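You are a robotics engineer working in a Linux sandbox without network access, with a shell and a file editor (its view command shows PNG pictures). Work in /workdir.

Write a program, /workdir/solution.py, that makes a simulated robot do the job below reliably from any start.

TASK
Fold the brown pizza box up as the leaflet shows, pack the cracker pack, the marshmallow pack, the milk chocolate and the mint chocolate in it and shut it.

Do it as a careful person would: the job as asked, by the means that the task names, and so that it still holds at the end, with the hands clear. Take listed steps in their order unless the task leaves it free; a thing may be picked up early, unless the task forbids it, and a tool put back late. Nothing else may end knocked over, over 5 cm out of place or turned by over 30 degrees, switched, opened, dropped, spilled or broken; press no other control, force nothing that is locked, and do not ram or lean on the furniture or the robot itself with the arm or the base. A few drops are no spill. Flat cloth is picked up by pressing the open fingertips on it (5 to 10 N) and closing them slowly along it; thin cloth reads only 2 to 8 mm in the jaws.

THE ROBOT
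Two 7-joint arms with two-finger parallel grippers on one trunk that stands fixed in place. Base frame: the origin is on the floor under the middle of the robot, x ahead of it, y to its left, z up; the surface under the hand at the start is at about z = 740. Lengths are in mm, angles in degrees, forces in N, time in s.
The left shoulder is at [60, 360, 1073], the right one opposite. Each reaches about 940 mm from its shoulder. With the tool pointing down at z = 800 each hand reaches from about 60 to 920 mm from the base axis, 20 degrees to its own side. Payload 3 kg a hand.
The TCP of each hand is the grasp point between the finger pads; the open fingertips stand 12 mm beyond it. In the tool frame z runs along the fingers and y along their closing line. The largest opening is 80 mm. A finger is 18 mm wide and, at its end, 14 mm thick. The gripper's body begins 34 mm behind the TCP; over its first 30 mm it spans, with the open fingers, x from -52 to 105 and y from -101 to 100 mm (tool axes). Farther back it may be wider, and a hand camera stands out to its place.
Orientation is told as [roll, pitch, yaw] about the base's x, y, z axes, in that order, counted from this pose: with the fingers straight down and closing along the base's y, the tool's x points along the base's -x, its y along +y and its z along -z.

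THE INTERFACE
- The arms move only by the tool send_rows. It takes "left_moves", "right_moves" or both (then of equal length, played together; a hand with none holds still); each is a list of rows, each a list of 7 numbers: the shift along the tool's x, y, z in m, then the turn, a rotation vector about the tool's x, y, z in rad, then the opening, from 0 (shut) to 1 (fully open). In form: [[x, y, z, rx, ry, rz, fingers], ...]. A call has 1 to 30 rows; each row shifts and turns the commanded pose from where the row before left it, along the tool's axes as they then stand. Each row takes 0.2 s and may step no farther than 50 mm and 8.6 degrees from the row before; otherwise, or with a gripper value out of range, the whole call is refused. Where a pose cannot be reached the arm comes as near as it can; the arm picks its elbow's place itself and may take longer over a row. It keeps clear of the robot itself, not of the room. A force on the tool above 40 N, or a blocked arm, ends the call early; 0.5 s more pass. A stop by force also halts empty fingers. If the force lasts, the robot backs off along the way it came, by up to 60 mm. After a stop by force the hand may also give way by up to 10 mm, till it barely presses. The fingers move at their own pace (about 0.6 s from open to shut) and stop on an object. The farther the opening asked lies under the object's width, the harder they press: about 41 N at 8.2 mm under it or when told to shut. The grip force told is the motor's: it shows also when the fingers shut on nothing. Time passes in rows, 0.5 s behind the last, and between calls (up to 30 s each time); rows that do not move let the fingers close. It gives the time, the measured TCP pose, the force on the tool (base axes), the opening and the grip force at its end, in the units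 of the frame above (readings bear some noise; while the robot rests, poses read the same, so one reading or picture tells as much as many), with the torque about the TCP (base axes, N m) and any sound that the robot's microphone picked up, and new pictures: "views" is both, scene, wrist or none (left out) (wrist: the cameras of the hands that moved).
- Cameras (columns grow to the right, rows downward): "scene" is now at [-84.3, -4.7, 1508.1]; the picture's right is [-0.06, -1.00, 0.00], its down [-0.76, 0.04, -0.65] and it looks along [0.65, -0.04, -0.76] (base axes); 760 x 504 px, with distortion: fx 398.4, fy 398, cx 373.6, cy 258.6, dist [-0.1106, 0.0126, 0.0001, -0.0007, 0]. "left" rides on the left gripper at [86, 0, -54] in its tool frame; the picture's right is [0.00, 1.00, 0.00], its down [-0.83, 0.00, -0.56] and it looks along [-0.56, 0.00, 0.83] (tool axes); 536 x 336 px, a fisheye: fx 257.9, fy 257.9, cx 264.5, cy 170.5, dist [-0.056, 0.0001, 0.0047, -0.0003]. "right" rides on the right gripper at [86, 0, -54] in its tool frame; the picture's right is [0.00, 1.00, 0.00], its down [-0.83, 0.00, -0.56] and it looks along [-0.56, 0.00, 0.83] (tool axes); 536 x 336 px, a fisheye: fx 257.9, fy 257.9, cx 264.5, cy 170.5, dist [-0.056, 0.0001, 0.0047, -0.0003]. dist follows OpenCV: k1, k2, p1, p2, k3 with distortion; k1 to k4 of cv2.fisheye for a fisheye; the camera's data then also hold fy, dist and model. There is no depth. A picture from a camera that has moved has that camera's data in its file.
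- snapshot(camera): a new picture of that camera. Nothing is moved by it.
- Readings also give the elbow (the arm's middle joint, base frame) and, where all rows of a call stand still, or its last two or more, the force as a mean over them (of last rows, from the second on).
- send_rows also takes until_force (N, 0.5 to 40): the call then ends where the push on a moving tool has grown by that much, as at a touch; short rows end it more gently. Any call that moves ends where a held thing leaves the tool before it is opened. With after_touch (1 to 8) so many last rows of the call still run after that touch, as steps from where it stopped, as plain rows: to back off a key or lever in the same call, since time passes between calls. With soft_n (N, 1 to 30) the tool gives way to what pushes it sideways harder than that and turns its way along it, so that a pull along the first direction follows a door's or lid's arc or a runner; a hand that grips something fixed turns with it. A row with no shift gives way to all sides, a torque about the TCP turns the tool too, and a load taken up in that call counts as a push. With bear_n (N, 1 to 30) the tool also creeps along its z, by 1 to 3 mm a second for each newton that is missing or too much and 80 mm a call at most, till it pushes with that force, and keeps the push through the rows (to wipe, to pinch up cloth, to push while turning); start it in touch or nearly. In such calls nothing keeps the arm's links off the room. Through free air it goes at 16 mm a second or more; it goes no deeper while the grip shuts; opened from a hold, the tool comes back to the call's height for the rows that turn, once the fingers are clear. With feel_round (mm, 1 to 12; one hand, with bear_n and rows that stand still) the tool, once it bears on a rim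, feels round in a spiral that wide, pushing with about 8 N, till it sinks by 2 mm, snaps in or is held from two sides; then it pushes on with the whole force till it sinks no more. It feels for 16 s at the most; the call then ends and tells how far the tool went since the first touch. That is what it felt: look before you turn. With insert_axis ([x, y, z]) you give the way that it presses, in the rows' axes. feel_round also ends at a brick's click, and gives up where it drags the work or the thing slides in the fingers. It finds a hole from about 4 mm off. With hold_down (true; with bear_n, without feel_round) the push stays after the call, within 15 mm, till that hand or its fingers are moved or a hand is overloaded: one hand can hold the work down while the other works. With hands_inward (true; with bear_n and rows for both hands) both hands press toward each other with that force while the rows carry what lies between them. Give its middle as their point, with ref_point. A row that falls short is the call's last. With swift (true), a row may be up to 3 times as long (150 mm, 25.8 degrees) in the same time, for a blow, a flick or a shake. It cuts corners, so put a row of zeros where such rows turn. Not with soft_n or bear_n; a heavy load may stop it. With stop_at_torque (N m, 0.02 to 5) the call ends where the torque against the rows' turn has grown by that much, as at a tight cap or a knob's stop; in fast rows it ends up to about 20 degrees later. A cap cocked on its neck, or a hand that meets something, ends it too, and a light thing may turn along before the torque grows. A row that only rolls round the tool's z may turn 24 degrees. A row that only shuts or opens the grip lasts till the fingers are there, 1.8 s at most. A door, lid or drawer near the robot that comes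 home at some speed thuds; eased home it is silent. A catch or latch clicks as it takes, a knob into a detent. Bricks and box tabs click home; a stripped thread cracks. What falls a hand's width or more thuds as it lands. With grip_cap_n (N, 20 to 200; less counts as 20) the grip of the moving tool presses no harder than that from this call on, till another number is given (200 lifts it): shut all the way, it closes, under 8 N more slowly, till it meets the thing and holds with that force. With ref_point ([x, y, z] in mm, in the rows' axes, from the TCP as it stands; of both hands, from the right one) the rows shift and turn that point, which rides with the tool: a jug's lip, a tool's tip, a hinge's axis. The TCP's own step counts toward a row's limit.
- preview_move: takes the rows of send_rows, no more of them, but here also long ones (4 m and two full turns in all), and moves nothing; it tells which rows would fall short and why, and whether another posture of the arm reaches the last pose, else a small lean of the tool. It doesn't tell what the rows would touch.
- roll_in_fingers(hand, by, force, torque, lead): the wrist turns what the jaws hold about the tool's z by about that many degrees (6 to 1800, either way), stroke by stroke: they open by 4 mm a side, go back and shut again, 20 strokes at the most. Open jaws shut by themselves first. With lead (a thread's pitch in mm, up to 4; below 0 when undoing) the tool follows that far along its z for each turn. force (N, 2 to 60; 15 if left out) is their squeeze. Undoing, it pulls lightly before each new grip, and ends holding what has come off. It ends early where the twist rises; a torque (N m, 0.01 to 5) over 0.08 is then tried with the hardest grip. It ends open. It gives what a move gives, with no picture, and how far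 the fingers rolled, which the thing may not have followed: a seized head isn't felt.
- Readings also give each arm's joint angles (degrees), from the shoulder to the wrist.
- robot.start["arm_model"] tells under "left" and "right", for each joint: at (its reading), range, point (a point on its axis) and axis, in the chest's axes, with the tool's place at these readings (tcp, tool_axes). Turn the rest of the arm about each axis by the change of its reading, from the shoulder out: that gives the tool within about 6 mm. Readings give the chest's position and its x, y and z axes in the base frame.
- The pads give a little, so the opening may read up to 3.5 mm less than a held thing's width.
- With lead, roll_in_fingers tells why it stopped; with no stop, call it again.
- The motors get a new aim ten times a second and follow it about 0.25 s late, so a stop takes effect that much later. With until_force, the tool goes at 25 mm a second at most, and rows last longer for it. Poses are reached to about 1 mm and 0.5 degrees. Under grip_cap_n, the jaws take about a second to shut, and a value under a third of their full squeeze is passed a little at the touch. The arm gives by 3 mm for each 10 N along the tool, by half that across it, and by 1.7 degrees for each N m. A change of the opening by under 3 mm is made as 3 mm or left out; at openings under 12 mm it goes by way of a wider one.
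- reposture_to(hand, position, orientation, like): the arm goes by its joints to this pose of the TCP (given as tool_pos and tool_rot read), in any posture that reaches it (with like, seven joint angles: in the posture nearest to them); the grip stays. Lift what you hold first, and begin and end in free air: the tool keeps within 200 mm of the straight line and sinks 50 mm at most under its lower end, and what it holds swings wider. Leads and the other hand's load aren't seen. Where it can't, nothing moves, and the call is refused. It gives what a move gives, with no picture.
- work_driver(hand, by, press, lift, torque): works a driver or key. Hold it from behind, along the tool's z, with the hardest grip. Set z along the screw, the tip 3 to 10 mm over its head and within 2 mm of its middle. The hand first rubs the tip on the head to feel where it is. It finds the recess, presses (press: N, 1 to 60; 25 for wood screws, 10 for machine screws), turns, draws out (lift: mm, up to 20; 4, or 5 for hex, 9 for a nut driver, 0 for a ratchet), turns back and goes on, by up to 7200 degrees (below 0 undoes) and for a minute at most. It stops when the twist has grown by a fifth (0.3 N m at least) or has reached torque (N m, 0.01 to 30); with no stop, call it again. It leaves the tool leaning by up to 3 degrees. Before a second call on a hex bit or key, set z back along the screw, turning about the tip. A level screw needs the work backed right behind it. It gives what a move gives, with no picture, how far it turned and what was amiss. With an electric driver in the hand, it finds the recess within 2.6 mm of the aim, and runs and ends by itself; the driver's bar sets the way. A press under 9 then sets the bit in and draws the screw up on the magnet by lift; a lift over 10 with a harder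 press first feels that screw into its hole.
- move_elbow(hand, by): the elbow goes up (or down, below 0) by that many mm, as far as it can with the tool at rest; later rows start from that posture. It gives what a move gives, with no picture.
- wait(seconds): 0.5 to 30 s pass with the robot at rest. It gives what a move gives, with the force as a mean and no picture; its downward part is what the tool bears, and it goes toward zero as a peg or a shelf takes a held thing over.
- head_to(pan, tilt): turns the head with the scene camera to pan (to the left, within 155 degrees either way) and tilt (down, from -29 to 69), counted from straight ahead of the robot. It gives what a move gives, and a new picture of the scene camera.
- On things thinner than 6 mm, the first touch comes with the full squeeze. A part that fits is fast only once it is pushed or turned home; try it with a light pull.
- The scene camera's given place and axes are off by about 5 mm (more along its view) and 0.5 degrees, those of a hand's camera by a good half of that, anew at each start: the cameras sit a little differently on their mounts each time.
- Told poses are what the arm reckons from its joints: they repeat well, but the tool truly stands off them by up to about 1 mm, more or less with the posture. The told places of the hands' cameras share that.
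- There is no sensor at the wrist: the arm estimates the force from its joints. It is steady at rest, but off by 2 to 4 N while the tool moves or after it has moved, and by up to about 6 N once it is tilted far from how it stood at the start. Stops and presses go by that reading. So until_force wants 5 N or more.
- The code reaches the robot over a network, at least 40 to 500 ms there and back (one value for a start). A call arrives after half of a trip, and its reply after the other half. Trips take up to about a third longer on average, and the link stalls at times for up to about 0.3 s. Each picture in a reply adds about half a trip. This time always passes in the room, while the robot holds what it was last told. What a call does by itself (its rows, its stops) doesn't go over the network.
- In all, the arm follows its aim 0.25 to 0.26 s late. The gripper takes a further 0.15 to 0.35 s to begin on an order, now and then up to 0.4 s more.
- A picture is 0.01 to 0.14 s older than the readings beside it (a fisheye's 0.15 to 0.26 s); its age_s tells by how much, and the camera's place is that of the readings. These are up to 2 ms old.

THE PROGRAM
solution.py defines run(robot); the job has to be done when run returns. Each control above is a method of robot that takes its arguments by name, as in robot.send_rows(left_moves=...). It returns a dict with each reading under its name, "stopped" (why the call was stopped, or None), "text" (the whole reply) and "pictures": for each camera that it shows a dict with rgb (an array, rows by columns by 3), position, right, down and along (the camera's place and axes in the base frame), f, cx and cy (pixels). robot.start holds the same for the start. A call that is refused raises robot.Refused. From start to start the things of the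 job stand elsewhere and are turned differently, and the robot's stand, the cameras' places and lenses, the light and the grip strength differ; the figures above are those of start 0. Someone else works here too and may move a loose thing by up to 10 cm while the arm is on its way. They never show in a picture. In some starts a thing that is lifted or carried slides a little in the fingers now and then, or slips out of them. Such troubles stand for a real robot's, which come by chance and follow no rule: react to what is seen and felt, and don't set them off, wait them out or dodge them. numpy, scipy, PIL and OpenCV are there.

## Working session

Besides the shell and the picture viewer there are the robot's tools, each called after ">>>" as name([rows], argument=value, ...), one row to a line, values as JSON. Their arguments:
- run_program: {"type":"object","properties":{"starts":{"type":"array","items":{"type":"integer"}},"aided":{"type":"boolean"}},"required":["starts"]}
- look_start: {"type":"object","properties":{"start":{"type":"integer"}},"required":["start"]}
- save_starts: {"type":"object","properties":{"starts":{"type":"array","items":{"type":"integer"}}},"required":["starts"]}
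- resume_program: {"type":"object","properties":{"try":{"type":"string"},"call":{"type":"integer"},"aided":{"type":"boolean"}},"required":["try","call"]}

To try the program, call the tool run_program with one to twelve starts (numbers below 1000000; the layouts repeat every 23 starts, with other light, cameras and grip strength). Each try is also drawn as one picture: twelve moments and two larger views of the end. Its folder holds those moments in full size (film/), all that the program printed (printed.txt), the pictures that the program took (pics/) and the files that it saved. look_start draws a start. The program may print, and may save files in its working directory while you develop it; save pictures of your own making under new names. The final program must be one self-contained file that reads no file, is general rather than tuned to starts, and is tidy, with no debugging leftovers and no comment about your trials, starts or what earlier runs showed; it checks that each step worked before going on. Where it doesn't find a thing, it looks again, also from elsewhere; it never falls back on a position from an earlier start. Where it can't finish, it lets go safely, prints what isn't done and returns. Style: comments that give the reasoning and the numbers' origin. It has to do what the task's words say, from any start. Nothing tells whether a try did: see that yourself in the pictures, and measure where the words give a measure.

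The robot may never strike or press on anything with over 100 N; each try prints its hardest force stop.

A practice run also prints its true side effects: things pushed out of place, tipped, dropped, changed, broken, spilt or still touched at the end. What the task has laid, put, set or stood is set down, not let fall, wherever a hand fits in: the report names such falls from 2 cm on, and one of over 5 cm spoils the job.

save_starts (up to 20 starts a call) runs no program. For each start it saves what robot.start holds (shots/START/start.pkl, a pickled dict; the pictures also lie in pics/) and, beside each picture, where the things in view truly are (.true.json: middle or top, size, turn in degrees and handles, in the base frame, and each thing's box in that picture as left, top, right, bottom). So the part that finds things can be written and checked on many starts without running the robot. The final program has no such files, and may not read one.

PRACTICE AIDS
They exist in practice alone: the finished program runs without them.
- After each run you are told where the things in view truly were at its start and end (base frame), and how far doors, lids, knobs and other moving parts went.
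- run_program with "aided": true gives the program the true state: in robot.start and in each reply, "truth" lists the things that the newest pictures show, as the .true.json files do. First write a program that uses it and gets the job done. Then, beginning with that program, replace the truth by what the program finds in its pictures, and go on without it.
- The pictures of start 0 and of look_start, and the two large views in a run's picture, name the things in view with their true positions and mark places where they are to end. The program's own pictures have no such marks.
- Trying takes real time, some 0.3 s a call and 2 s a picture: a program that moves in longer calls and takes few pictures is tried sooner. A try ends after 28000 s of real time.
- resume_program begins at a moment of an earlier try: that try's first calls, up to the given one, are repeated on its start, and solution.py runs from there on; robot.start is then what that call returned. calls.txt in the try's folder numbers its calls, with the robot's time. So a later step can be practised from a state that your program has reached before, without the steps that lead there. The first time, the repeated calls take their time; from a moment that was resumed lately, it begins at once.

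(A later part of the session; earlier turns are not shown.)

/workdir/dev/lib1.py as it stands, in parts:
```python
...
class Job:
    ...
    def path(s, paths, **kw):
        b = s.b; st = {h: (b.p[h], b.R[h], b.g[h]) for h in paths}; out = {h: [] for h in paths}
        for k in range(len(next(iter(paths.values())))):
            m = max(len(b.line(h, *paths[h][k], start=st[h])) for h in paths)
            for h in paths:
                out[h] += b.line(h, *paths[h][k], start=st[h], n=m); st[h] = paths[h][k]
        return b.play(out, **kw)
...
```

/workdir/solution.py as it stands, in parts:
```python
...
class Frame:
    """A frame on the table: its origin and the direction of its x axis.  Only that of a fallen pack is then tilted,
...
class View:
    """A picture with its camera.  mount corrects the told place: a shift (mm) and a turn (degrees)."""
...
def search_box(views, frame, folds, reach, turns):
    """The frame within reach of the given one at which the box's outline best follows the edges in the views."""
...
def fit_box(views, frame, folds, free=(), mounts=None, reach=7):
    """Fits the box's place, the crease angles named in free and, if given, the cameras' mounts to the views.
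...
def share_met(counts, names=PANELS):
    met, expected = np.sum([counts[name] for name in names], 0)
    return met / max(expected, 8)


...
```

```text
truly, at the start (base frame, mm): brown pizza box middle [576.0, -84.0, 741.0], turned -153.0 degrees; cracker pack middle [849.0, -59.0, 751.0], turned 86.0 degrees; brown pizza box inside top [577.0, -85.0, 743.0], turned -153.0 degrees; marshmallow pack middle [901.0, 101.0, 752.0], turned 98.0 degrees; milk chocolate middle [773.0, 40.0, 748.0], turned -148.0 degrees; mint chocolate middle [738.0, 121.0, 748.0], turned -94.0 degrees; brown pizza box left front ear middle [618.0, 61.0, 741.0], turned to -0.0 degrees (shut 90.0, open 0.0); brown pizza box right lid wing middle [590.0, -317.0, 741.0], turned to 0.0 degrees (shut 90.0, open 0.0); brown pizza box lid middle [671.0, -272.0, 741.0], turned to 0.0 degrees (shut 90.0, open 0.0); brown pizza box right back ear middle [533.0, -226.0, 741.0], turned to 0.0 degrees (shut 90.0, open 0.0); brown pizza box back wall middle [625.0, -180.0, 741.0], turned to -0.0 degrees (shut 90.0, open 0.0); brown pizza box inner wall middle [503.0, 61.0, 741.0], turned to -0.0 degrees (shut 90.0, open 0.0); brown pizza box wall top middle [515.0, 37.0, 741.0], turned to -0.0 degrees (shut 90.0, open 0.0); brown pizza box lid flap middle [716.0, -360.0, 741.0], turned to 0.0 degrees (shut 90.0, open 0.0); brown pizza box front wall middle [527.0, 13.0, 741.0], turned to -0.0 degrees (shut 90.0, open 0.0); brown pizza box left lid wing middle [756.0, -233.0, 741.0], turned to 0.0 degrees (shut 90.0, open 0.0)
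truly, at the end (base frame, mm): brown pizza box middle [576.0, -84.0, 741.0], turned -153.0 degrees; cracker pack middle [849.0, -59.0, 751.0], turned 86.0 degrees; brown pizza box inside top [577.0, -85.0, 743.0], turned -153.0 degrees; marshmallow pack middle [901.0, 101.0, 752.0], turned 98.0 degrees; milk chocolate middle [773.0, 40.0, 748.0], turned -148.0 degrees; mint chocolate middle [738.0, 121.0, 748.0], turned -94.0 degrees; brown pizza box right lid wing middle [590.0, -317.0, 741.0], turned to 0.0 degrees (shut 90.0, open 0.0); brown pizza box right back ear middle [533.0, -226.0, 741.0], turned to 0.0 degrees (shut 90.0, open 0.0); brown pizza box lid middle [671.0, -272.0, 741.0], turned to 0.0 degrees (shut 90.0, open 0.0); brown pizza box lid flap middle [716.0, -360.0, 741.0], turned to 0.0 degrees (shut 90.0, open 0.0); brown pizza box back wall middle [625.0, -180.0, 741.0], turned to -0.0 degrees (shut 90.0, open 0.0); brown pizza box right side middle [484.0, -130.0, 741.0], turned to 0.0 degrees (shut 90.0, open 0.0); brown pizza box left lid wing middle [756.0, -233.0, 741.0], turned to 0.0 degrees (shut 90.0, open 0.0)
truly, parts that move: brown pizza box left front ear turns from 90 (shut) to 0 (open) degrees: -0 at the start, -0 to -0 on the way, -0 at the end; brown pizza box right lid wing turns from 90 (shut) to 0 (open) degrees: 0 at the start, 0 to 0 on the way, 0 at the end; brown pizza box lid turns from 90 (shut) to 0 (open) degrees: 0 at the start, 0 to 0 on the way, 0 at the end; brown pizza box right back ear turns from 90 (shut) to 0 (open) degrees: 0 at the start, 0 to 0 on the way, 0 at the end; brown pizza box back wall turns from 90 (shut) to 0 (open) degrees: -0 at the start, -0 to -0 on the way, -0 at the end; brown pizza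 box inner wall turns from 90 (shut) to 0 (open) degrees: -0 at the start, -0 to -0 on the way, -0 at the end; brown pizza box wall top turns from 90 (shut) to 0 (open) degrees: -0 at the start, -0 to -0 on the way, -0 at the end; brown pizza box lid flap turns from 90 (shut) to 0 (open) degrees: 0 at the start, 0 to 0 on the way, 0 at the end
Stopped at finding the things: the blank is nowhere to be seen.  Not done: finding the things, setting out the blank, folding the sides, folding the ears, folding the front wall, folding the wings, folding the flap, packing, shutting the lid.

start 227: the program ran to its end; ended at 939 s after 428 calls; force stops 1, the hardest at 40 N; side effects: none; picture: runs/076_start227/film.png
truly, at the start (base frame, mm): brown pizza box middle [515.0, -88.0, 741.0], turned -141.0 degrees; cracker pack middle [881.0, 86.0, 751.0], turned 104.0 degrees; brown pizza box inside top [516.0, -89.0, 743.0], turned -141.0 degrees; marshmallow pack middle [684.0, 112.0, 752.0], turned -2.0 degrees; milk chocolate middle [775.0, -106.0, 748.0], turned 131.0 degrees; mint chocolate middle [630.0, 191.0, 748.0], turned -158.0 degrees; brown pizza box lid middle [647.0, -253.0, 741.0], turned to 0.0 degrees (shut 90.0, open 0.0); brown pizza box left front ear middle [526.0, 62.0, 741.0], turned to -0.0 degrees (shut 90.0, open 0.0); brown pizza box right lid wing middle [576.0, -313.0, 741.0], turned to 0.0 degrees (shut 90.0, open 0.0); brown pizza box lid flap middle [708.0, -330.0, 741.0], turned to 0.0 degrees (shut 90.0, open 0.0); brown pizza box back wall middle [582.0, -172.0, 741.0], turned to -0.0 degrees (shut 90.0, open 0.0); brown pizza box right back ear middle [501.0, -236.0, 741.0], turned to 0.0 degrees (shut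 90.0, open 0.0); brown pizza box inner wall middle [413.0, 39.0, 741.0], turned to 0.0 degrees (shut 90.0, open 0.0); brown pizza box left lid wing middle [721.0, -197.0, 741.0], turned to 0.0 degrees (shut 90.0, open 0.0); brown pizza box wall top middle [430.0, 18.0, 741.0], turned to -0.0 degrees (shut 90.0, open 0.0); brown pizza box left back ear middle [662.0, -108.0, 741.0], turned to 0.0 degrees (shut 90.0, open 0.0)
truly, at the end (base frame, mm): brown pizza box inside top [441.0, -76.0, 743.0], turned -88.0 degrees; brown pizza box right lid wing middle [445.0, -151.0, 770.0], turned to 88.4 degrees (shut 90.0, open 0.0); brown pizza box right side middle [441.0, -155.0, 766.0], turned to 89.4 degrees (shut 90.0, open 0.0); brown pizza box lid middle [446.0, -76.0, 788.0], turned to 93.5 degrees (shut 90.0, open 0.0); brown pizza box wall top middle [358.0, -78.0, 790.0], turned to 86.8 degrees (shut 90.0, open 0.0); brown pizza box back wall middle [524.0, -74.0, 766.0], turned to 87.4 degrees (shut 90.0, open 0.0); brown pizza box lid flap middle [366.0, -78.0, 767.0], turned to 86.1 degrees (shut 90.0, open 0.0); brown pizza box inner wall middle [362.0, -78.0, 766.0], turned to 92.4 degrees (shut 90.0, open 0.0); brown pizza box front wall middle [355.0, -78.0, 766.0], turned to 89.4 degrees (shut 90.0, open 0.0)
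truly, parts that move: brown pizza box lid turns from 90 (shut) to 0 (open) degrees: 0 at the start, -1.1 to 93.5 on the way, 93.5 at the end; brown pizza box left front ear turns from 90 (shut) to 0 (open) degrees: -0 at the start, -9.4 to 148.5 on the way, 89.6 at the end; brown pizza box right lid wing turns from 90 (shut) to 0 (open) degrees: 0 at the start, 0 to 154 on the way, 88.4 at the end; brown pizza box lid flap turns from 90 (shut) to 0 (open) degrees: 0 at the start, 0 to 100.1 on the way, 86.1 at the end; brown pizza box back wall turns from 90 (shut) to 0 (open) degrees: -0 at the start, -1.2 to 90.5 on the way, 87.4 at the end; brown pizza box right back ear turns from 90 (shut) to 0 (open) degrees: 0 at the start, -7.7 to 148.3 on the way, 89.5 at the end; brown pizza box inner wall turns from 90 (shut) to 0 (open) degrees: 0 at the start, 0 to 107.7 on the way, 92.4 at the end; brown pizza box left lid wing turns from 90 (shut) to 0 (open) degrees: 0 at the start, 0 to 152.9 on the way, 87.9 at the end
Letting go, since the fingers missed the edge.
The box is folded, packed and shut.

start 228: the program ran to its end; ended at 829 s after 419 calls; force stops 0; side effects: none; picture: runs/076_start228/film.png
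truly, at the start (base frame, mm): brown pizza box middle [571.0, -134.0, 741.0], turned -151.0 degrees; cracker pack middle [923.0, -175.0, 751.0], turned 149.0 degrees; brown pizza box inside top [572.0, -135.0, 743.0], turned -151.0 degrees; marshmallow pack middle [798.0, 60.0, 752.0], turned 1.0 degrees; milk chocolate middle [748.0, -65.0, 748.0], turned -34.0 degrees; mint chocolate middle [663.0, 90.0, 748.0], turned -174.0 degrees; brown pizza box lid middle [673.0, -319.0, 741.0], turned to 0.0 degrees (shut 90.0, open 0.0); brown pizza box back wall middle [623.0, -229.0, 741.0], turned to -0.0 degrees (shut 90.0, open 0.0); brown pizza box right lid wing middle [593.0, -367.0, 741.0], turned to 0.0 degrees (shut 90.0, open 0.0); brown pizza box right back ear middle [533.0, -278.0, 741.0], turned to 0.0 degrees (shut 90.0, open 0.0); brown pizza box left lid wing middle [756.0, -277.0, 741.0], turned to 0.0 degrees (shut 90.0, open 0.0); brown pizza box lid flap middle [720.0, -405.0, 741.0], turned to 0.0 degrees (shut 90.0, open 0.0); brown pizza box left back ear middle [713.0, -179.0, 741.0], turned to 0.0 degrees (shut 90.0, open 0.0); brown pizza box right side middle [480.0, -184.0, 741.0], turned to -0.0 degrees (shut 90.0, open 0.0); brown pizza box left side middle [661.0, -84.0, 741.0], turned to -0.0 degrees (shut 90.0, open 0.0); brown pizza box front wall middle [519.0, -39.0, 741.0], turned to -0.0 degrees (shut 90.0, open 0.0)
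truly, at the end (base frame, mm): brown pizza box inside top [512.0, -141.0, 743.0], turned -89.0 degrees; brown pizza box right side middle [512.0, -221.0, 766.0], turned to 89.4 degrees (shut 90.0, open 0.0); brown pizza box right lid wing middle [516.0, -216.0, 769.0], turned to 88.9 degrees (shut 90.0, open 0.0); brown pizza box wall top middle [429.0, -143.0, 790.0], turned to 85.8 degrees (shut 90.0, open 0.0); brown pizza box lid middle [517.0, -141.0, 788.0], turned to 93.9 degrees (shut 90.0, open 0.0); brown pizza box lid flap middle [437.0, -143.0, 766.0], turned to 85.8 degrees (shut 90.0, open 0.0); brown pizza box inner wall middle [433.0, -143.0, 766.0], turned to 93.3 degrees (shut 90.0, open 0.0); brown pizza box front wall middle [426.0, -143.0, 766.0], turned to 89.4 degrees (shut 90.0, open 0.0); brown pizza box back wall middle [595.0, -140.0, 766.0], turned to 87.5 degrees (shut 90.0, open 0.0); brown pizza box left lid wing middle [513.0, -66.0, 769.0], turned to 87.8 degrees (shut 90.0, open 0.0); brown pizza box left side middle [508.0, -62.0, 766.0], turned to 89.4 degrees (shut 90.0, open 0.0)
truly, parts that move: brown pizza box lid turns from 90 (shut) to 0 (open) degrees: 0 at the start, -0.8 to 93.9 on the way, 93.9 at the end; brown pizza box back wall turns from 90 (shut) to 0 (open) degrees: -0 at the start, -1.2 to 90.5 on the way, 87.5 at the end; brown pizza box right lid wing turns from 90 (shut) to 0 (open) degrees: 0 at the start, 0 to 155.9 on the way, 88.9 at the end; brown pizza box right back ear turns from 90 (shut) to 0 (open) degrees: 0 at the start, -11.6 to 148.1 on the way, 89.6 at the end; brown pizza box left lid wing turns from 90 (shut) to 0 (open) degrees: 0 at the start, 0 to 152.5 on the way, 87.8 at the end;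 brown pizza box lid flap turns from 90 (shut) to 0 (open) degrees: 0 at the start, 0 to 97.2 on the way, 85.8 at the end; brown pizza box left back ear turns from 90 (shut) to 0 (open) degrees: 0 at the start, -6.8 to 147.7 on the way, 89.6 at the end; brown pizza box right side turns from 90 (shut) to 0 (open) degrees: -0 at the start, -0 to 141.6 on the way, 89.4 at the end
The box is folded, packed and shut.

start 229: the program ran to its end; ended at 737 s after 392 calls; force stops 0; side effects: none; picture: runs/076_start229/film.png
truly, at the start (base frame, mm): brown pizza box middle [506.0, -188.0, 741.0], turned -77.0 degrees; cracker pack middle [815.0, 28.0, 751.0], turned -123.0 degrees; brown pizza box inside top [508.0, -188.0, 743.0], turned -77.0 degrees; marshmallow pack middle [588.0, 152.0, 752.0], turned 50.0 degrees; milk chocolate middle [459.0, 91.0, 748.0], turned 104.0 degrees; mint chocolate middle [579.0, 8.0, 748.0], turned -9.0 degrees; brown pizza box right back ear middle [634.0, -265.0, 741.0], turned to 0.0 degrees (shut 90.0, open 0.0); brown pizza box right lid wing middle [736.0, -232.0, 741.0], turned to 0.0 degrees (shut 90.0, open 0.0); brown pizza box back wall middle [612.0, -165.0, 741.0], turned to -0.0 degrees (shut 90.0, open 0.0); brown pizza box right side middle [529.0, -289.0, 741.0], turned to -0.0 degrees (shut 90.0, open 0.0); brown pizza box lid middle [713.0, -142.0, 741.0], turned to 0.0 degrees (shut 90.0, open 0.0); brown pizza box left back ear middle [589.0, -64.0, 741.0], turned to 0.0 degrees (shut 90.0, open 0.0); brown pizza box right front ear middle [421.0, -313.0, 741.0], turned to -0.0 degrees (shut 90.0, open 0.0); brown pizza box lid flap middle [809.0, -121.0, 741.0], turned to 0.0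 degrees (shut 90.0, open 0.0); brown pizza box left lid wing middle [695.0, -51.0, 741.0], turned to 0.0 degrees (shut 90.0, open 0.0); brown pizza box left side middle [484.0, -88.0, 741.0], turned to 0.0 degrees (shut 90.0, open 0.0)
truly, at the end (base frame, mm): brown pizza box inside top [483.0, -128.0, 743.0], turned -89.0 degrees; brown pizza box right lid wing middle [486.0, -203.0, 770.0], turned to 88.3 degrees (shut 90.0, open 0.0); brown pizza box right side middle [482.0, -207.0, 766.0], turned to 89.3 degrees (shut 90.0, open 0.0); brown pizza box lid middle [488.0, -128.0, 788.0], turned to 93.4 degrees (shut 90.0, open 0.0); brown pizza box wall top middle [400.0, -130.0, 790.0], turned to 85.2 degrees (shut 90.0, open 0.0); brown pizza box lid flap middle [408.0, -129.0, 768.0], turned to 86.3 degrees (shut 90.0, open 0.0); brown pizza box inner wall middle [404.0, -130.0, 766.0], turned to 93.9 degrees (shut 90.0, open 0.0); brown pizza box front wall middle [397.0, -130.0, 766.0], turned to 89.4 degrees (shut 90.0, open 0.0); brown pizza box back wall middle [566.0, -127.0, 766.0], turned to 87.4 degrees (shut 90.0, open 0.0); brown pizza box left lid wing middle [484.0, -53.0, 770.0], turned to 87.7 degrees (shut 90.0, open 0.0); brown pizza box left side middle [480.0, -49.0, 766.0], turned to 89.3 degrees (shut 90.0, open 0.0)
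truly, parts that move: brown pizza box right back ear turns from 90 (shut) to 0 (open) degrees: 0 at the start, -8.1 to 148.2 on the way, 89.5 at the end; brown pizza box right lid wing turns from 90 (shut) to 0 (open) degrees: 0 at the start, 0 to 154 on the way, 88.3 at the end; brown pizza box back wall turns from 90 (shut) to 0 (open) degrees: -0 at the start, -1.1 to 90.5 on the way, 87.4 at the end; brown pizza box right side turns from 90 (shut) to 0 (open) degrees: -0 at the start, -0 to 140 on the way, 89.3 at the end; brown pizza box lid turns from 90 (shut) to 0 (open) degrees: 0 at the start, -1 to 93.4 on the way, 93.4 at the end; brown pizza box left back ear turns from 90 (shut) to 0 (open) degrees: 0 at the start, -9 to 147.3 on the way, 89.5 at the end; brown pizza box right front ear turns from 90 (shut) to 0 (open) degrees: -0 at the start, -7.8 to 147.4 on the way, 89.6 at the end; brown pizza box lid flap turns from 90 (shut) to 0 (open) degrees: 0 at the start, 0 to 99.2 on the way, 86.3 at the end
The cracker pack slipped out.
The box is folded, packed and shut.

start 230: the program ran to its end; ended at 775 s after 408 calls; force stops 0; side effects: none; picture: runs/076_start230/film.png
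truly, at the start (base frame, mm): brown pizza box middle [485.0, -107.0, 741.0], turned -136.0 degrees; cracker pack middle [808.0, 79.0, 751.0], turned 35.0 degrees; brown pizza box inside top [486.0, -109.0, 743.0], turned -136.0 degrees; marshmallow pack middle [543.0, 141.0, 752.0], turned 55.0 degrees; milk chocolate middle [708.0, 164.0, 748.0], turned 4.0 degrees; mint chocolate middle [578.0, 51.0, 748.0], turned -13.0 degrees; brown pizza box back wall middle [560.0, -186.0, 741.0], turned to -0.0 degrees (shut 90.0, open 0.0); brown pizza box left side middle [559.0, -36.0, 741.0], turned to 0.0 degrees (shut 90.0, open 0.0); brown pizza box left back ear middle [634.0, -114.0, 741.0], turned to 0.0 degrees (shut 90.0, open 0.0); brown pizza box right side middle [410.0, -179.0, 741.0], turned to 0.0 degrees (shut 90.0, open 0.0); brown pizza box right back ear middle [485.0, -256.0, 741.0], turned to 0.0 degrees (shut 90.0, open 0.0); brown pizza box front wall middle [410.0, -29.0, 741.0], turned to -0.0 degrees (shut 90.0, open 0.0); brown pizza box lid middle [631.0, -260.0, 741.0], turned to 0.0 degrees (shut 90.0, open 0.0); brown pizza box wall top middle [391.0, -9.0, 741.0], turned to -0.0 degrees (shut 90.0, open 0.0); brown pizza box left front ear middle [483.0, 43.0, 741.0], turned to -0.0 degrees (shut 90.0, open 0.0); brown pizza box right front ear middle [334.0, -99.0, 741.0], turned to -0.0 degrees (shut 90.0, open 0.0)
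truly, at the end (base frame, mm): brown pizza box inside top [442.0, -73.0, 743.0], turned -90.0 degrees; brown pizza box right lid wing middle [445.0, -148.0, 769.0], turned to 88.2 degrees (shut 90.0, open 0.0); brown pizza box right side middle [441.0, -152.0, 766.0], turned to 89.4 degrees (shut 90.0, open 0.0); brown pizza box lid middle [447.0, -73.0, 788.0], turned to 93.8 degrees (shut 90.0, open 0.0); brown pizza box wall top middle [359.0, -74.0, 790.0], turned to 87.5 degrees (shut 90.0, open 0.0); brown pizza box back wall middle [525.0, -73.0, 766.0], turned to 87.4 degrees (shut 90.0, open 0.0); brown pizza box lid flap middle [368.0, -74.0, 767.0], turned to 85.9 degrees (shut 90.0, open 0.0); brown pizza box inner wall middle [363.0, -74.0, 766.0], turned to 91.7 degrees (shut 90.0, open 0.0); brown pizza box front wall middle [356.0, -74.0, 766.0], turned to 89.4 degrees (shut 90.0, open 0.0)
truly, parts that move: brown pizza box back wall turns from 90 (shut) to 0 (open) degrees: -0 at the start, -1.2 to 90.5 on the way, 87.4 at the end; brown pizza box left side turns from 90 (shut) to 0 (open) degrees: 0 at the start, 0 to 139.9 on the way, 89.4 at the end; brown pizza box left back ear turns from 90 (shut) to 0 (open) degrees: 0 at the start, -8 to 147.9 on the way, 89.5 at the end; brown pizza box right side turns from 90 (shut) to 0 (open) degrees: 0 at the start, 0 to 140.3 on the way, 89.4 at the end; brown pizza box right back ear turns from 90 (shut) to 0 (open) degrees: 0 at the start, -8.7 to 148.6 on the way, 89.5 at the end; brown pizza box front wall turns from 90 (shut) to 0 (open) degrees: -0 at the start, -0 to 91.5 on the way, 89.4 at the end; brown pizza box lid turns from 90 (shut) to 0 (open) degrees: 0 at the start, -0.8 to 93.8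 on the way, 93.8 at the end; brown pizza box wall top turns from 90 (shut) to 0 (open) degrees: -0 at the start, -0 to 98.6 on the way, 87.5 at the end
The box is folded, packed and shut.

start 231: the program ran to its end; ended at 826 s after 380 calls; force stops 0; side effects: none; picture: runs/076_start231/film.png
truly, at the start (base frame, mm): brown pizza box middle [545.0, -161.0, 741.0], turned -136.0 degrees; cracker pack middle [886.0, -48.0, 751.0], turned 129.0 degrees; brown pizza box inside top [546.0, -162.0, 743.0], turned -136.0 degrees; marshmallow pack middle [721.0, -15.0, 752.0], turned -139.0 degrees; milk chocolate middle [793.0, -80.0, 748.0], turned -165.0 degrees; mint chocolate middle [739.0, 145.0, 748.0], turned 33.0 degrees; brown pizza box right side middle [471.0, -233.0, 741.0], turned to 0.0 degrees (shut 90.0, open 0.0); brown pizza box right back ear middle [546.0, -310.0, 741.0], turned to 0.0 degrees (shut 90.0, open 0.0); brown pizza box right front ear middle [394.0, -154.0, 741.0], turned to -0.0 degrees (shut 90.0, open 0.0); brown pizza box back wall middle [620.0, -238.0, 741.0], turned to -0.0 degrees (shut 90.0, open 0.0); brown pizza box front wall middle [469.0, -84.0, 741.0], turned to -0.0 degrees (shut 90.0, open 0.0); brown pizza box left front ear middle [541.0, -10.0, 741.0], turned to -0.0 degrees (shut 90.0, open 0.0); brown pizza box wall top middle [450.0, -64.0, 741.0], turned to -0.0 degrees (shut 90.0, open 0.0); brown pizza box inner wall middle [431.0, -45.0, 741.0], turned to -0.0 degrees (shut 90.0, open 0.0); brown pizza box right lid wing middle [628.0, -379.0, 741.0], turned to 0.0 degrees (shut 90.0, open 0.0); brown pizza box left side middle [618.0, -89.0, 741.0], turned to 0.0 degrees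 (shut 90.0, open 0.0)
truly, at the end (base frame, mm): brown pizza box inside top [482.0, -175.0, 743.0], turned -89.0 degrees; brown pizza box right lid wing middle [485.0, -250.0, 770.0], turned to 88.9 degrees (shut 90.0, open 0.0); brown pizza box right side middle [481.0, -254.0, 766.0], turned to 89.3 degrees (shut 90.0, open 0.0); brown pizza box lid middle [487.0, -175.0, 788.0], turned to 93.4 degrees (shut 90.0, open 0.0); brown pizza box wall top middle [399.0, -176.0, 790.0], turned to 84.5 degrees (shut 90.0, open 0.0); brown pizza box lid flap middle [408.0, -176.0, 768.0], turned to 86.2 degrees (shut 90.0, open 0.0); brown pizza box inner wall middle [403.0, -176.0, 766.0], turned to 94.6 degrees (shut 90.0, open 0.0); brown pizza box front wall middle [396.0, -176.0, 766.0], turned to 89.4 degrees (shut 90.0, open 0.0); brown pizza box back wall middle [566.0, -174.0, 766.0], turned to 87.4 degrees (shut 90.0, open 0.0); brown pizza box left lid wing middle [484.0, -100.0, 770.0], turned to 88.7 degrees (shut 90.0, open 0.0); brown pizza box left side middle [480.0, -96.0, 766.0], turned to 89.3 degrees (shut 90.0, open 0.0)
truly, parts that move: brown pizza box right side turns from 90 (shut) to 0 (open) degrees: 0 at the start, 0 to 139.8 on the way, 89.3 at the end; brown pizza box right back ear turns from 90 (shut) to 0 (open) degrees: 0 at the start, -7.7 to 148 on the way, 89.5 at the end; brown pizza box right front ear turns from 90 (shut) to 0 (open) degrees: -0 at the start, -7.5 to 148.2 on the way, 89.6 at the end; brown pizza box back wall turns from 90 (shut) to 0 (open) degrees: -0 at the start, -1.1 to 90.5 on the way, 87.4 at the end; brown pizza box front wall turns from 90 (shut) to 0 (open) degrees: -0 at the start, -0 to 91.1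 on the way, 89.4 at the end; brown pizza box left front ear turns from 90 (shut) to 0 (open) degrees: -0 at the start, -7.9 to 148 on the way, 89.6 at the end; brown pizza box wall top turns from 90 (shut) to 0 (open) degrees: -0 at the start, -0 to 98.3 on the way, 84.5 at the end; brown pizza box inner wall turns from 90 (shut) to 0 (open) degrees: -0 at the start, -0.1 to 108.3 on the way, 94.6 at the end
The box is folded, packed and shut.
```

```bash
cd /workdir; ls runs/076_start226/pics; cat runs/076_start226/calls.txt | cut -c1-150; sed -n 1,330p dev/p1.py
```

```text
000_left.json
000_left.png
000_right.json
000_right.png
000_scene.json
000_scene.png
003_scene.json
003_scene.png
004_scene.json
004_scene.png
005_scene.json
005_scene.png
006_scene.json
006_scene.png
007_scene.json
007_scene.png
008_scene.json
008_scene.png
1 1.9 s reposture_to
2 3.5 s reposture_to
3 4.6 s head_to
4 4.7 s snapshot
5 6.8 s head_to
6 6.8 s snapshot
7 9.2 s head_to
8 9.2 s snapshot
9 11.2 s send_rows
10 12.0 s send_rows

# ---------------------------------------------------------------------------------------------------
# The blank.  All figures were measured on rectified pictures of it.  The card is 3 mm thick and folds
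# about its middle plane.
# ---------------------------------------------------------------------------------------------------
HALF = 1.5
FLOOR_X, FLOOR_Y, WALL = 79, 84, 47.5
TIP_Y = -184                        # free edge of the inner wall, between its two tabs
BACK, LID, LID_X, RIM = 49, 159, 74.5, 40     # back wall, lid length and half width, wings' and flap's width
LID_Y, FLAP_Y = FLOOR_Y + BACK, FLOOR_Y + BACK + LID


def both_sides(half):
    return half + [(-x, y) for x, y in half[::-1]]


def make_panels():
    """name: (kind of fold, parent, point on the crease, direction away from the parent, convex outline)"""
    panels = {
        'floor': (None, None, (0, 0), Y, both_sides([(79, -84), (79, 84)])),
        'front': ('front', 'floor', (0, -84), -Y, both_sides([(79.5, -131.5), (79.5, -84)])),
        'top': ('top', 'front', (0, -131.5), -Y, both_sides([(77, -138.5), (77, -131.5)])),
        'inner': ('inner', 'top', (0, -138.5), -Y, both_sides([(75, TIP_Y), (75, -138.5)])),
        'back': ('back', 'floor', (0, 84), Y, both_sides([(79.5, 84), (79.5, LID_Y)])),
        'lid': ('lid', 'back', (0, LID_Y), Y, both_sides([(LID_X, LID_Y), (LID_X, FLAP_Y)])),
        'flap': ('flap', 'lid', (0, FLAP_Y), Y, both_sides([(69, FLAP_Y), (58, FLAP_Y + RIM)]))}
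    wing = [(7, 0), (9, 10), (17, 20), (30, 31), (51, 40), (137, 40), (152, 0)]
    for hand, k in SIDE.items():
        def mirrored(outline):
            return [(k * x, y) for x, y in outline]
        side = hand + ' side'
        panels[side] = (side, 'floor', (k * 79, 0), k * X, mirrored([(79, -81), (126.5, -81), (126.5, 81), (79, 81)]))
        for end, e, y in ((' front ear', -1, -81), (' back ear', 1, 81)):
            panels[hand + end] = (hand + end, side, (0, y), e * Y, mirrored(
                [(82, y), (125, y), (125, e * 119 - 1), (116, e * 138.5 - 1), (82, e * 138.5 - 1)]))
        panels[hand + ' tab'] = (None, 'inner', (0, 0), Y, mirrored([(26, -187), (60, -187), (60, TIP_Y), (26, TIP_Y)]))
        panels[hand + ' wing'] = (hand + ' wing', 'lid', (k * LID_X, 0), k * X,
                                  mirrored([(LID_X + r, LID_Y + d) for d, r in wing]))
    return panels


PANELS = make_panels()
# Creases show as dark lines while both their panels lie flat: (the outer panel, from, to).
CREASES = [('front', (-72, -84), (72, -84)), ('back', (-72, 84), (72, 84)), ('lid', (-68, LID_Y), (68, LID_Y)),
           ('flap', (-62, FLAP_Y), (62, FLAP_Y))]
CREASES += [(hand + part, (k * x, y0), (k * x, y1)) for hand, k in SIDE.items()
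            for part, x, y0, y1 in ((' side', FLOOR_X, -72, 76), (' wing', LID_X, 150, 278))]


def fold_up(folds):
    """Where each panel's flat coordinates lie in the box frame, as (R, t), for these crease angles."""
    places = {}
    for name, (_, parent, point, away, _) in PANELS.items():
        R, t = places.get(parent, (np.eye(3), HALF * Z))
        Q, point = turn(np.cross(away, Z), folds.get(name, 0)), vec(*point, 0)
        places[name] = R @ Q, t + R @ (point - Q @ point)
    return places


def spaced(a, b, step=6):
    """Points along the line from a to b, clear of its ends, and its direction."""
    a, b = np.array(a, float), np.array(b, float)
    n = int(np.linalg.norm(b - a) / step)
    return [(a + (b - a) * (i + 1) / (n + 1), unit(b - a)) for i in range(n)]


def make_marks():
    """Sample points on both faces' edges of every panel, and on the creases."""
    marks = []
    for index, panel in enumerate(PANELS.values()):
        outline = panel[4]
        for a, b in zip(outline, outline[1:] + outline[:1]):
            marks += [(index, p, d, False) for z in (-HALF, HALF) for p, d in spaced((*a, z), (*b, z))]
    for name, a, b in CREASES:
        marks += [(list(PANELS).index(name), p, d, True) for p, d in spaced((*a, HALF), (*b, HALF))]
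    return [np.array(column) for column in zip(*marks)]


MARK_PANEL, MARK_POINT, MARK_ALONG, MARK_CREASE = make_marks()


def mark_places(places, which=slice(None), shift=0.0):
    R, t = (np.array(part)[MARK_PANEL[which]] for part in zip(*places.values()))
    return np.einsum('nij,nj->ni', R, MARK_POINT[which] + shift * MARK_ALONG[which]) + t


def shadow(eye, points, z=0.0):
    """Where the rays from the eye through the points meet the level z."""
    return eye + (points - eye) * ((z - eye[2]) / (points[..., 2:] - eye[2]))


def faces_seen(eye, places, spots):
    """What the eye (box frame) sees before these spots on the table: how far that face of the card looks up
    (its normal's z), and the height at which it is met, which is negative for the bare table."""
    upward, top = np.zeros(spots.shape[:-1]), np.full(spots.shape[:-1], -9.0)
    for (R, t), panel in zip(places.values(), PANELS.values()):
        corners = np.array([(x, y, z) for x, y in panel[4] for z in (-HALF, HALF)]) @ R.T + t
        hull = ConvexHull(shadow(eye, corners)[:, :2]).equations
        hit = np.nonzero((spots[..., :2] @ hull[:, :2].T < -hull[:, 2]).all(-1))
        facing = (eye - t) @ R[:, 2]
        height = eye[2] * (1 - facing / ((eye - spots[hit]) @ R[:, 2] + 1e-9))
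        height = height.clip(corners[:, 2].min(), corners[:, 2].max())
        upward[hit] = np.where(height > top[hit], R[2, 2] * np.sign(facing), upward[hit])
        top[hit] = np.maximum(height, top[hit])
    return upward, top


def visible_marks(eye, places):
    """The marks to be seen from the eye.  Card that faces up is bright and steep card is dark, so these are the rim
    of what shows bright, and the creases in it.  Gives their numbers, their shadows and their outward normals there."""
    spots = shadow(eye, mark_places(places))
    normals = np.cross(unit(shadow(eye, mark_places(places, shift=1.0)) - spots + 1e-9 * X), Z)
    upward, top = faces_seen(eye, places, spots + vec(-6, -3.5, -1, 1, 3.5, 6)[:, None, None] * normals)
    bright = upward > cos(60)
    flip = bright[4]
    normals[flip] *= -1
    inner, outer = np.where(flip, bright[3:5], bright[1:3]), np.where(flip, bright[:3], bright[3:])
    rim = inner.all(0) & ~outer.any(0) & ~MARK_CREASE
    crease = MARK_CREASE & ((upward > cos(5)) & (top < 4)).all(0)
    which = np.flatnonzero(rim | crease)
    return which, spots[which], normals[which]


# ---------------------------------------------------------------------------------------------------
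# Pictures
# ---------------------------------------------------------------------------------------------------
class View:
    """A picture with its camera.  mount corrects the told place: a shift (mm) and a turn (degrees)."""

    def __init__(self, name, picture, mount):
        self.name, self.picture = name, picture
        self.told_axes = Rotation.from_matrix(np.array([picture[k] for k in ('right', 'down', 'along')]).T).as_matrix()
        self.remount(mount)
        self.logs = np.log(cv2.GaussianBlur(np.asarray(picture['rgb'], np.float32), (0, 0), 0.7) + 4)
        r, g, b = np.moveaxis(self.logs, 2, 0)
        # Card is lighter and yellower than wood.  Green set against this mix of red and blue stays the
        # same in shade and under glare; its weight makes hue and lightness count about alike.
        self.card = g + 4 * (g - 0.65 * r - 0.35 * b)
        self.light = (r + g) / 2
        # The hands, the leaflet and glare are far less brown than wood and card: they count as unseen.
        brown = cv2.GaussianBlur(r - b, (0, 0), 1.2)
        self.card[brown < np.percentile(brown, 75) - 0.5] = math.nan

    def remount(self, mount):
        self.eye = np.array(self.picture['position']) + self.told_axes @ mount[:3]
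        self.axes = self.told_axes @ Rotation.from_rotvec(np.radians(mount[3:])).as_matrix()

    def project(self, points):
        x, y, z = np.moveaxis((points - self.eye) @ self.axes, -1, 0)
        c, k = self.picture, self.picture['dist']
        if c['model'] == 'fisheye':
            r = np.hypot(x, y) + 1e-9
            t = np.arctan2(r, z)
            s = t * np.polyval([k[3], k[2], k[1], k[0], 1], t * t) / r
            u, v, seen = x * s, y * s, t < 1.02      # the picture's round rim lies at about 1.05 rad
        else:
            a, b = x / np.maximum(z, 1), y / np.maximum(z, 1)
            r2 = a * a + b * b
            s = np.polyval([k[4], k[1], k[0], 1], r2)
            u = a * s + 2 * k[2] * a * b + k[3] * (r2 + 2 * a * a)
            v = b * s + k[2] * (r2 + 2 * b * b) + 2 * k[3] * a * b
            seen = r2 < 2
        return np.where(seen[..., None], np.stack([c['f'] * u + c['cx'], c['fy'] * v + c['cy']], -1), -9.0)

    def sample(self, image, points):
        """The image's values at a 2-D array of points; NaN outside the picture."""
        uv = self.project(points).astype(np.float32)
        if not uv.size:
            return np.zeros(uv.shape[:2])
        return cv2.remap(image, uv[..., 0], uv[..., 1], cv2.INTER_LINEAR, borderValue=(math.nan,) * 4)


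def grid(frame, xs, ys, z=0.0):
    x, y = np.meshgrid(xs, ys)
    return frame.out(np.stack([x, y, np.full(x.shape, float(z))], -1))


def slopes(image, blur, soft):
    """The image's gradient, scaled so that any edge well above soft counts about 1."""
    image = cv2.GaussianBlur(image, (0, 0), blur)
    g = np.nan_to_num(np.stack(np.gradient(image)[::-1], -1))
    return (g / (np.linalg.norm(g, axis=-1, keepdims=True) + soft)).astype(np.float32)


def search_box(views, frame, folds, reach, turns):
    """The frame within reach of the given one at which the box's outline best follows the edges in the views."""
    cell, radius = 3, 130                       # mm per cell; cells to the farthest point of the outline
    span = np.arange(-radius - reach // cell, radius + reach // cell + 1) * cell
    maps = [slopes(v.sample(v.card, grid(frame, span, span)), 1.2, 0.04) for v in views]
    outlines = [visible_marks(frame.into(v.eye), fold_up(folds)) for v in views]
    best = -1, frame
    for angle in turns:
        score = 0
        for edges, (which, spots, normals) in zip(maps, outlines):
            keep, R = ~MARK_CREASE[which], turn(Z, angle)
            u, v = (np.round(spots[keep] @ R.T / cell).astype(int)[:, :2] + radius).clip(0, 2 * radius).T
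            pattern = np.zeros((2 * radius + 1, 2 * radius + 1, 2), np.float32)
            pattern[v, u] = -(normals[keep] @ R.T)[:, :2] / keep.sum()
            score = score + cv2.matchTemplate(edges, pattern, cv2.TM_CCORR) / len(views)
        row, column = np.unravel_index(score.argmax(), score.shape)
        if score.max() > best[0]:
            best = score.max(), frame.moved(span[column + radius], span[row + radius], angle)
    return best[1]


def find_edges(view, frame, folds, reach):
    """Looks across each visible mark, up to reach mm either way, for the card's edge or the crease's line."""
    which, spots, normals = visible_marks(frame.into(view.eye), fold_up(folds))
    step, arm = 0.5, 5                          # an edge is compared 2.5 mm to either side, a line 4 mm
    offsets = np.arange(-reach - 8 * step, reach + 8.5 * step, step)
    across = spots[:, None] + offsets[None, :, None] * normals[:, None]
    strips = [frame.out(across + side * np.cross(normals, Z)[:, None]) for side in (-2, 0, 2)]
    card, light = (np.mean([view.sample(image, s) for s in strips], 0) for image in (view.card, view.light))
    n = len(offsets)

    def at(profile, shift):
        return profile[:, 8 + shift:n - 8 + shift]

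    edge = sum(at(card, -k) - at(card, k) for k in range(1, arm + 1)) / arm
    line = (at(light, -8) + at(light, 8)) / 2 - (at(light, -2) + at(light, 0) + at(light, 2)) / 3
    # Scaled by the least contrast that stands out from the grain of wood and card.
    strength = np.where(MARK_CREASE[which, None], line / 0.025, edge / 0.15)
    inside = np.isfinite(strength).all(1)
    strength = np.nan_to_num(strength)
    peak = strength.argmax(1).clip(1, strength.shape[1] - 2)
    a, b, c = (strength[np.arange(len(peak)), peak + k] for k in (-1, 0, 1))
    found = inside & (b > 1) & (b >= a) & (b >= c)
    offset = offsets[8 + peak] + step * (a - c) / (2 * (a - 2 * b + c) - 1e-9)
    # The card's cut face is darker than its top, so a lower edge shows 0.5 mm too far in, an upper one too far out.
    offset -= np.where(MARK_CREASE[which], 0, MARK_POINT[which, 2] / 3)
    points = frame.out(spots + offset[:, None] * normals)[found]
    normals = normals[found] @ frame.axes.T
    pixels = np.linalg.norm(view.project(points + normals) - view.project(points), axis=1)
    return dict(which=which[found], rays=(points - view.eye) @ view.axes, normals=normals,
                weight=pixels.clip(0, 1.2), offset=offset[found], expected=which[inside])


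def fit_box(views, frame, folds, free=(), mounts=None, reach=7):
    """Fits the box's place, the crease angles named in free and, if given, the cameras' mounts to the views.
    Gives the frame, the folds, and for each panel how many marks were met and how many were in view."""
    folds, names = dict(folds), list(mounts or ())
    mount_error = vec(3, 3, 3, 0.3, 0.3, 0.3)       # of a hand's camera, by the robot's data sheet

    def unpack(p):
        for i, name in enumerate(names):
            mounts[name] = p[3 + len(free) + 6 * i:][:6].copy()
        for view in views:
            if view.name in names:
                view.remount(mounts[view.name])
        return frame.moved(*p[:3]), {**folds, **dict(zip(free, p[3:]))}

    def misses(p):
        place, angles = unpack(p)
        places, z = fold_up(angles), frame.origin[2]
        return [e['weight'] * np.sum(e['normals'] * (shadow(v.eye, place.out(mark_places(places, e['which'])), z)
                                                     - shadow(v.eye, v.eye + e['rays'] @ v.axes.T, z)), 1)
                for v, e in zip(views, edges)]

    def residuals(p):
        # The weak pull toward the last values keeps what the views do not show from running off.
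        return np.concatenate(misses(p) + [0.02 * (p - start)] + [mounts[n] / mount_error for n in names])

    for width in (reach, reach / 2 + 1, 3, 2.5):
        edges = [find_edges(view, frame, folds, width) for view in views]
        start = np.concatenate([np.zeros(3), [folds.get(n, 0) for n in free]] + [mounts[n] for n in names])
        p = least_squares(residuals, start, loss='cauchy', f_scale=width / 5, x_scale='jac', max_nfev=10).x
        met = np.concatenate([e['which'][abs(miss) < 1.2] for e, miss in zip(edges, misses(p))])
        frame, folds = unpack(p)
    counts = [np.bincount(MARK_PANEL[marks], minlength=len(PANELS))
              for marks in (met, np.concatenate([e['expected'] for e in edges]))]
    return frame, folds, dict(zip(PANELS, zip(*counts)))


def share_met(counts, names=PANELS):
    met, expected = np.sum([counts[name] for name in names], 0)
    return met / max(expected, 8)


def best_fit(views, starts, folds):
    """Of the fits from these frames, the one that meets the largest share of the marks, and that share."""
    fits = [fit_box(views, start, folds) for start in starts]
    return max(((frame, share_met(counts)) for frame, _, counts in fits), key=lambda fit: fit[1])


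def measure_fold(views, frame, folds, name, angles):
    """The one of these angles of a crease at which the edges that swing with it are met best, and how well (0 to 1).
    Seen edge on, they lie on the crease itself, where any raised panel has an edge; so such marks do not count."""
    _, parent, point, away, _ = PANELS[name]
    swings = np.linalg.norm(mark_places(fold_up({name: 60})) - mark_places(fold_up({})), axis=1) > 12
    R, t = fold_up(folds)[parent]
    crease = (vec(*point, 0) + np.outer((0, 10), np.cross(away, Z))) @ R.T + t

    def score(angle):
        met, expected, tried = 0, 10, {**folds, name: angle}          # a few marks may be met by chance
        for view in views:
            edges, eye = find_edges(view, frame, tried, 3), frame.into(view.eye)
            a, b = shadow(eye, crease)
            counts = swings & (abs(np.cross(shadow(eye, mark_places(fold_up(tried))) - a, unit(b - a))[:, 2]) > 8)
            met += counts[edges['which']] @ (1 - (edges['offset'] / 3) ** 2)
            expected += counts[edges['expected']].sum()
        return met / expected

    scores = [score(angle) for angle in angles]
    return angles[np.argmax(scores)], max(scores)


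def measure_steep_lid(views, frame, folds):
    """The angles of a back wall and a lid that stand too steeply to show bright: those at which the outlines of lid
    and wings best follow edges of either sign."""
    which = np.isin(np.array(list(PANELS))[MARK_PANEL], ('back', 'lid', 'left wing', 'right wing')) & ~MARK_CREASE
    maps = [slopes(view.light, 1.5, 0.02) for view in views]

    def score(angles):
        places = fold_up({**folds, **angles})
        points, ahead = (frame.out(mark_places(places, which, shift))[None] for shift in (0, 1))
        across = [unit(view.project(ahead) - view.project(points) + 1e-9)[..., ::-1] * (1, -1) for view in views]
        return sum(np.nansum(abs(np.sum(view.sample(edges, points) * normals, -1)))
                   for view, edges, normals in zip(views, maps, across))

    return max(({'back': back, 'lid': slope - back} for back in range(25, 90, 3) for slope in np.arange(back, back + 70, 1.5)),
               key=score)
```

```bash
cd /workdir; python3 - <<'E'
import cv2,glob,numpy as np
f=sorted(glob.glob('runs/076_start226/pics/*scene.png'))
print(f)
ims=[cv2.imread(x) for x in f][-4:]
while len(ims)<4: ims.append(ims[0]*0)
cv2.imwrite('/tmp/s.png',np.vstack([np.hstack(ims[:2]),np.hstack(ims[2:])]))
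E
```

```text
['runs/076_start226/pics/000_scene.png', 'runs/076_start226/pics/003_scene.png', 'runs/076_start226/pics/004_scene.png', 'runs/076_start226/pics/005_scene.png', 'runs/076_start226/pics/006_scene.png', 'runs/076_start226/pics/007_scene.png', 'runs/076_start226/pics/008_scene.png']
```

View /tmp/s.png

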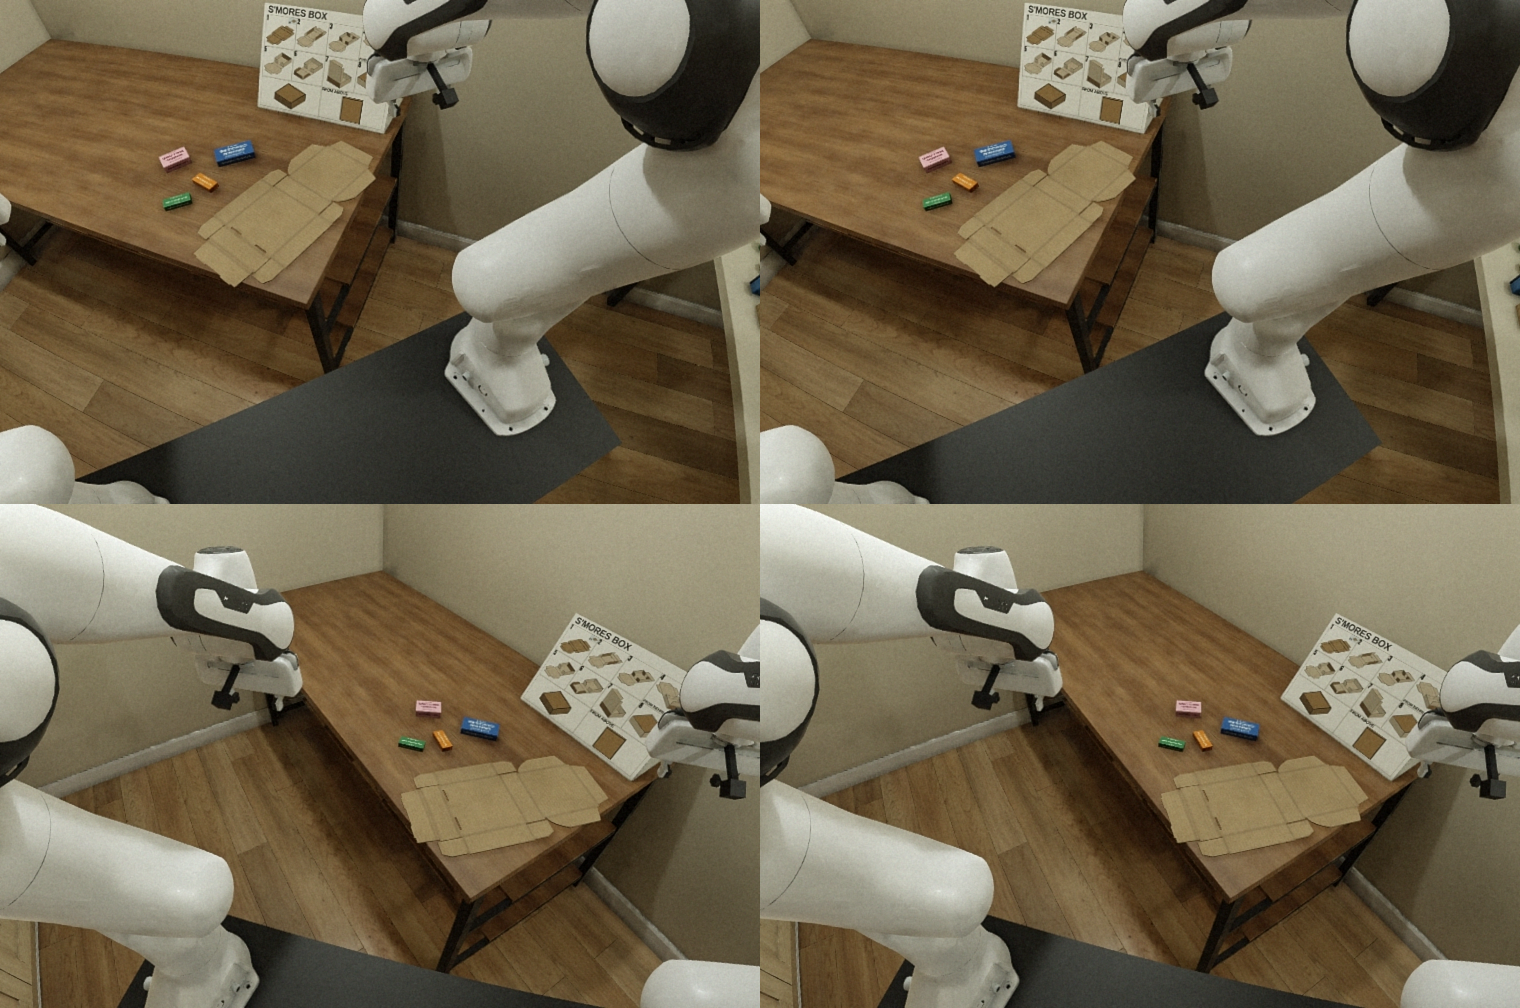

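```bash
cd /workdir; ls shots | wc -l; ls shots | tr '\n' ' '; cat runs/076_start226/pics/004_scene.json | head -30; cat > /tmp/rep.py <<'E'
import sys,json,glob,cv2,numpy as np
sys.path.insert(0,'/workdir')
import solution as S
def load(f):
    j=json.load(open(f[:-4]+'.json')); j['rgb']=cv2.imread(f)[...,::-1].copy(); return j
if __name__=='__main__':
  for f in sorted(glob.glob('runs/076_start*/pics/00[468]_scene.png')):
    v=S.View('scene',load(f),np.zeros(6))
    fr=S.search_box([v], S.Frame(550,-50,740,-90),{},300,range(-120,121,3))
    g,_,c=S.fit_box([v],fr,{},reach=12)
    print(f,fr.origin.round(),fr.yaw,g.origin.round(),round(g.yaw,1),round(S.share_met(c),2),flush=True)
E
python3 /tmp/rep.py
```

```text
43
0 1 10 11 12 13 14 15 16 17 18 19 2 20 21 22 23 24 25 26 27 28 29 3 30 31 32 33 34 35 36 37 38 39 4 40 41 42 5 6 7 8 9 {"position": [-85.1, -6.8, 1507.2], "right": [-0.0861, -0.9963, 0.0], "down": [-0.7642, 0.066, -0.6416], "along": [0.6392, -0.0552, -0.767], "f": 403.0, "cx": 373.6, "cy": 258.6, "fy": 402.7, "dist": [-0.1106, 0.0126, 0.0001, -0.0007, 0], "model": "radial", "age_s": 0.033}runs/076_start220/pics/004_scene.png [ 538. -125.  740.] -141 [ 537. -125.  740.] -141.8 0.83
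runs/076_start221/pics/004_scene.png [565. -59. 740.] -129 [564. -61. 740.] -130.0 0.75
runs/076_start222/pics/004_scene.png [544. -95. 740.] -111 [539. -95. 740.] -109.8 0.55
runs/076_start223/pics/004_scene.png [559. -26. 740.] -138 [558. -29. 740.] -137.6 0.52
runs/076_start224/pics/004_scene.png [ 442. -155.  740.] -93 [ 441. -153.  740.] -92.7 0.69
runs/076_start225/pics/004_scene.png [523. -95. 740.] -120 [522. -98. 740.] -119.2 0.73
runs/076_start226/pics/004_scene.png [601. -74. 740.] -153 [598. -76. 740.] -152.7 0.37
runs/076_start226/pics/006_scene.png [604. -77. 740.] -153 [600. -78. 740.] -152.6 0.36
runs/076_start226/pics/008_scene.png [598. -71. 740.] -153 [594. -75. 740.] -152.7 0.39
runs/076_start227/pics/004_scene.png [520. -92. 740.] -141 [518. -92. 740.] -141.1 0.72
runs/076_start228/pics/004_scene.png [ 583. -134.  740.] -153 [ 581. -137.  740.] -151.7 0.62
runs/076_start229/pics/004_scene.png [ 508. -188.  740.] -78 [ 505. -188.  740.] -77.5 0.87
runs/076_start230/pics/004_scene.png [ 484. -104.  740.] -135 [ 483. -106.  740.] -136.1 0.61
runs/076_start231/pics/004_scene.png [ 535. -158.  740.] -135 [ 537. -158.  740.] -135.9 0.5
```

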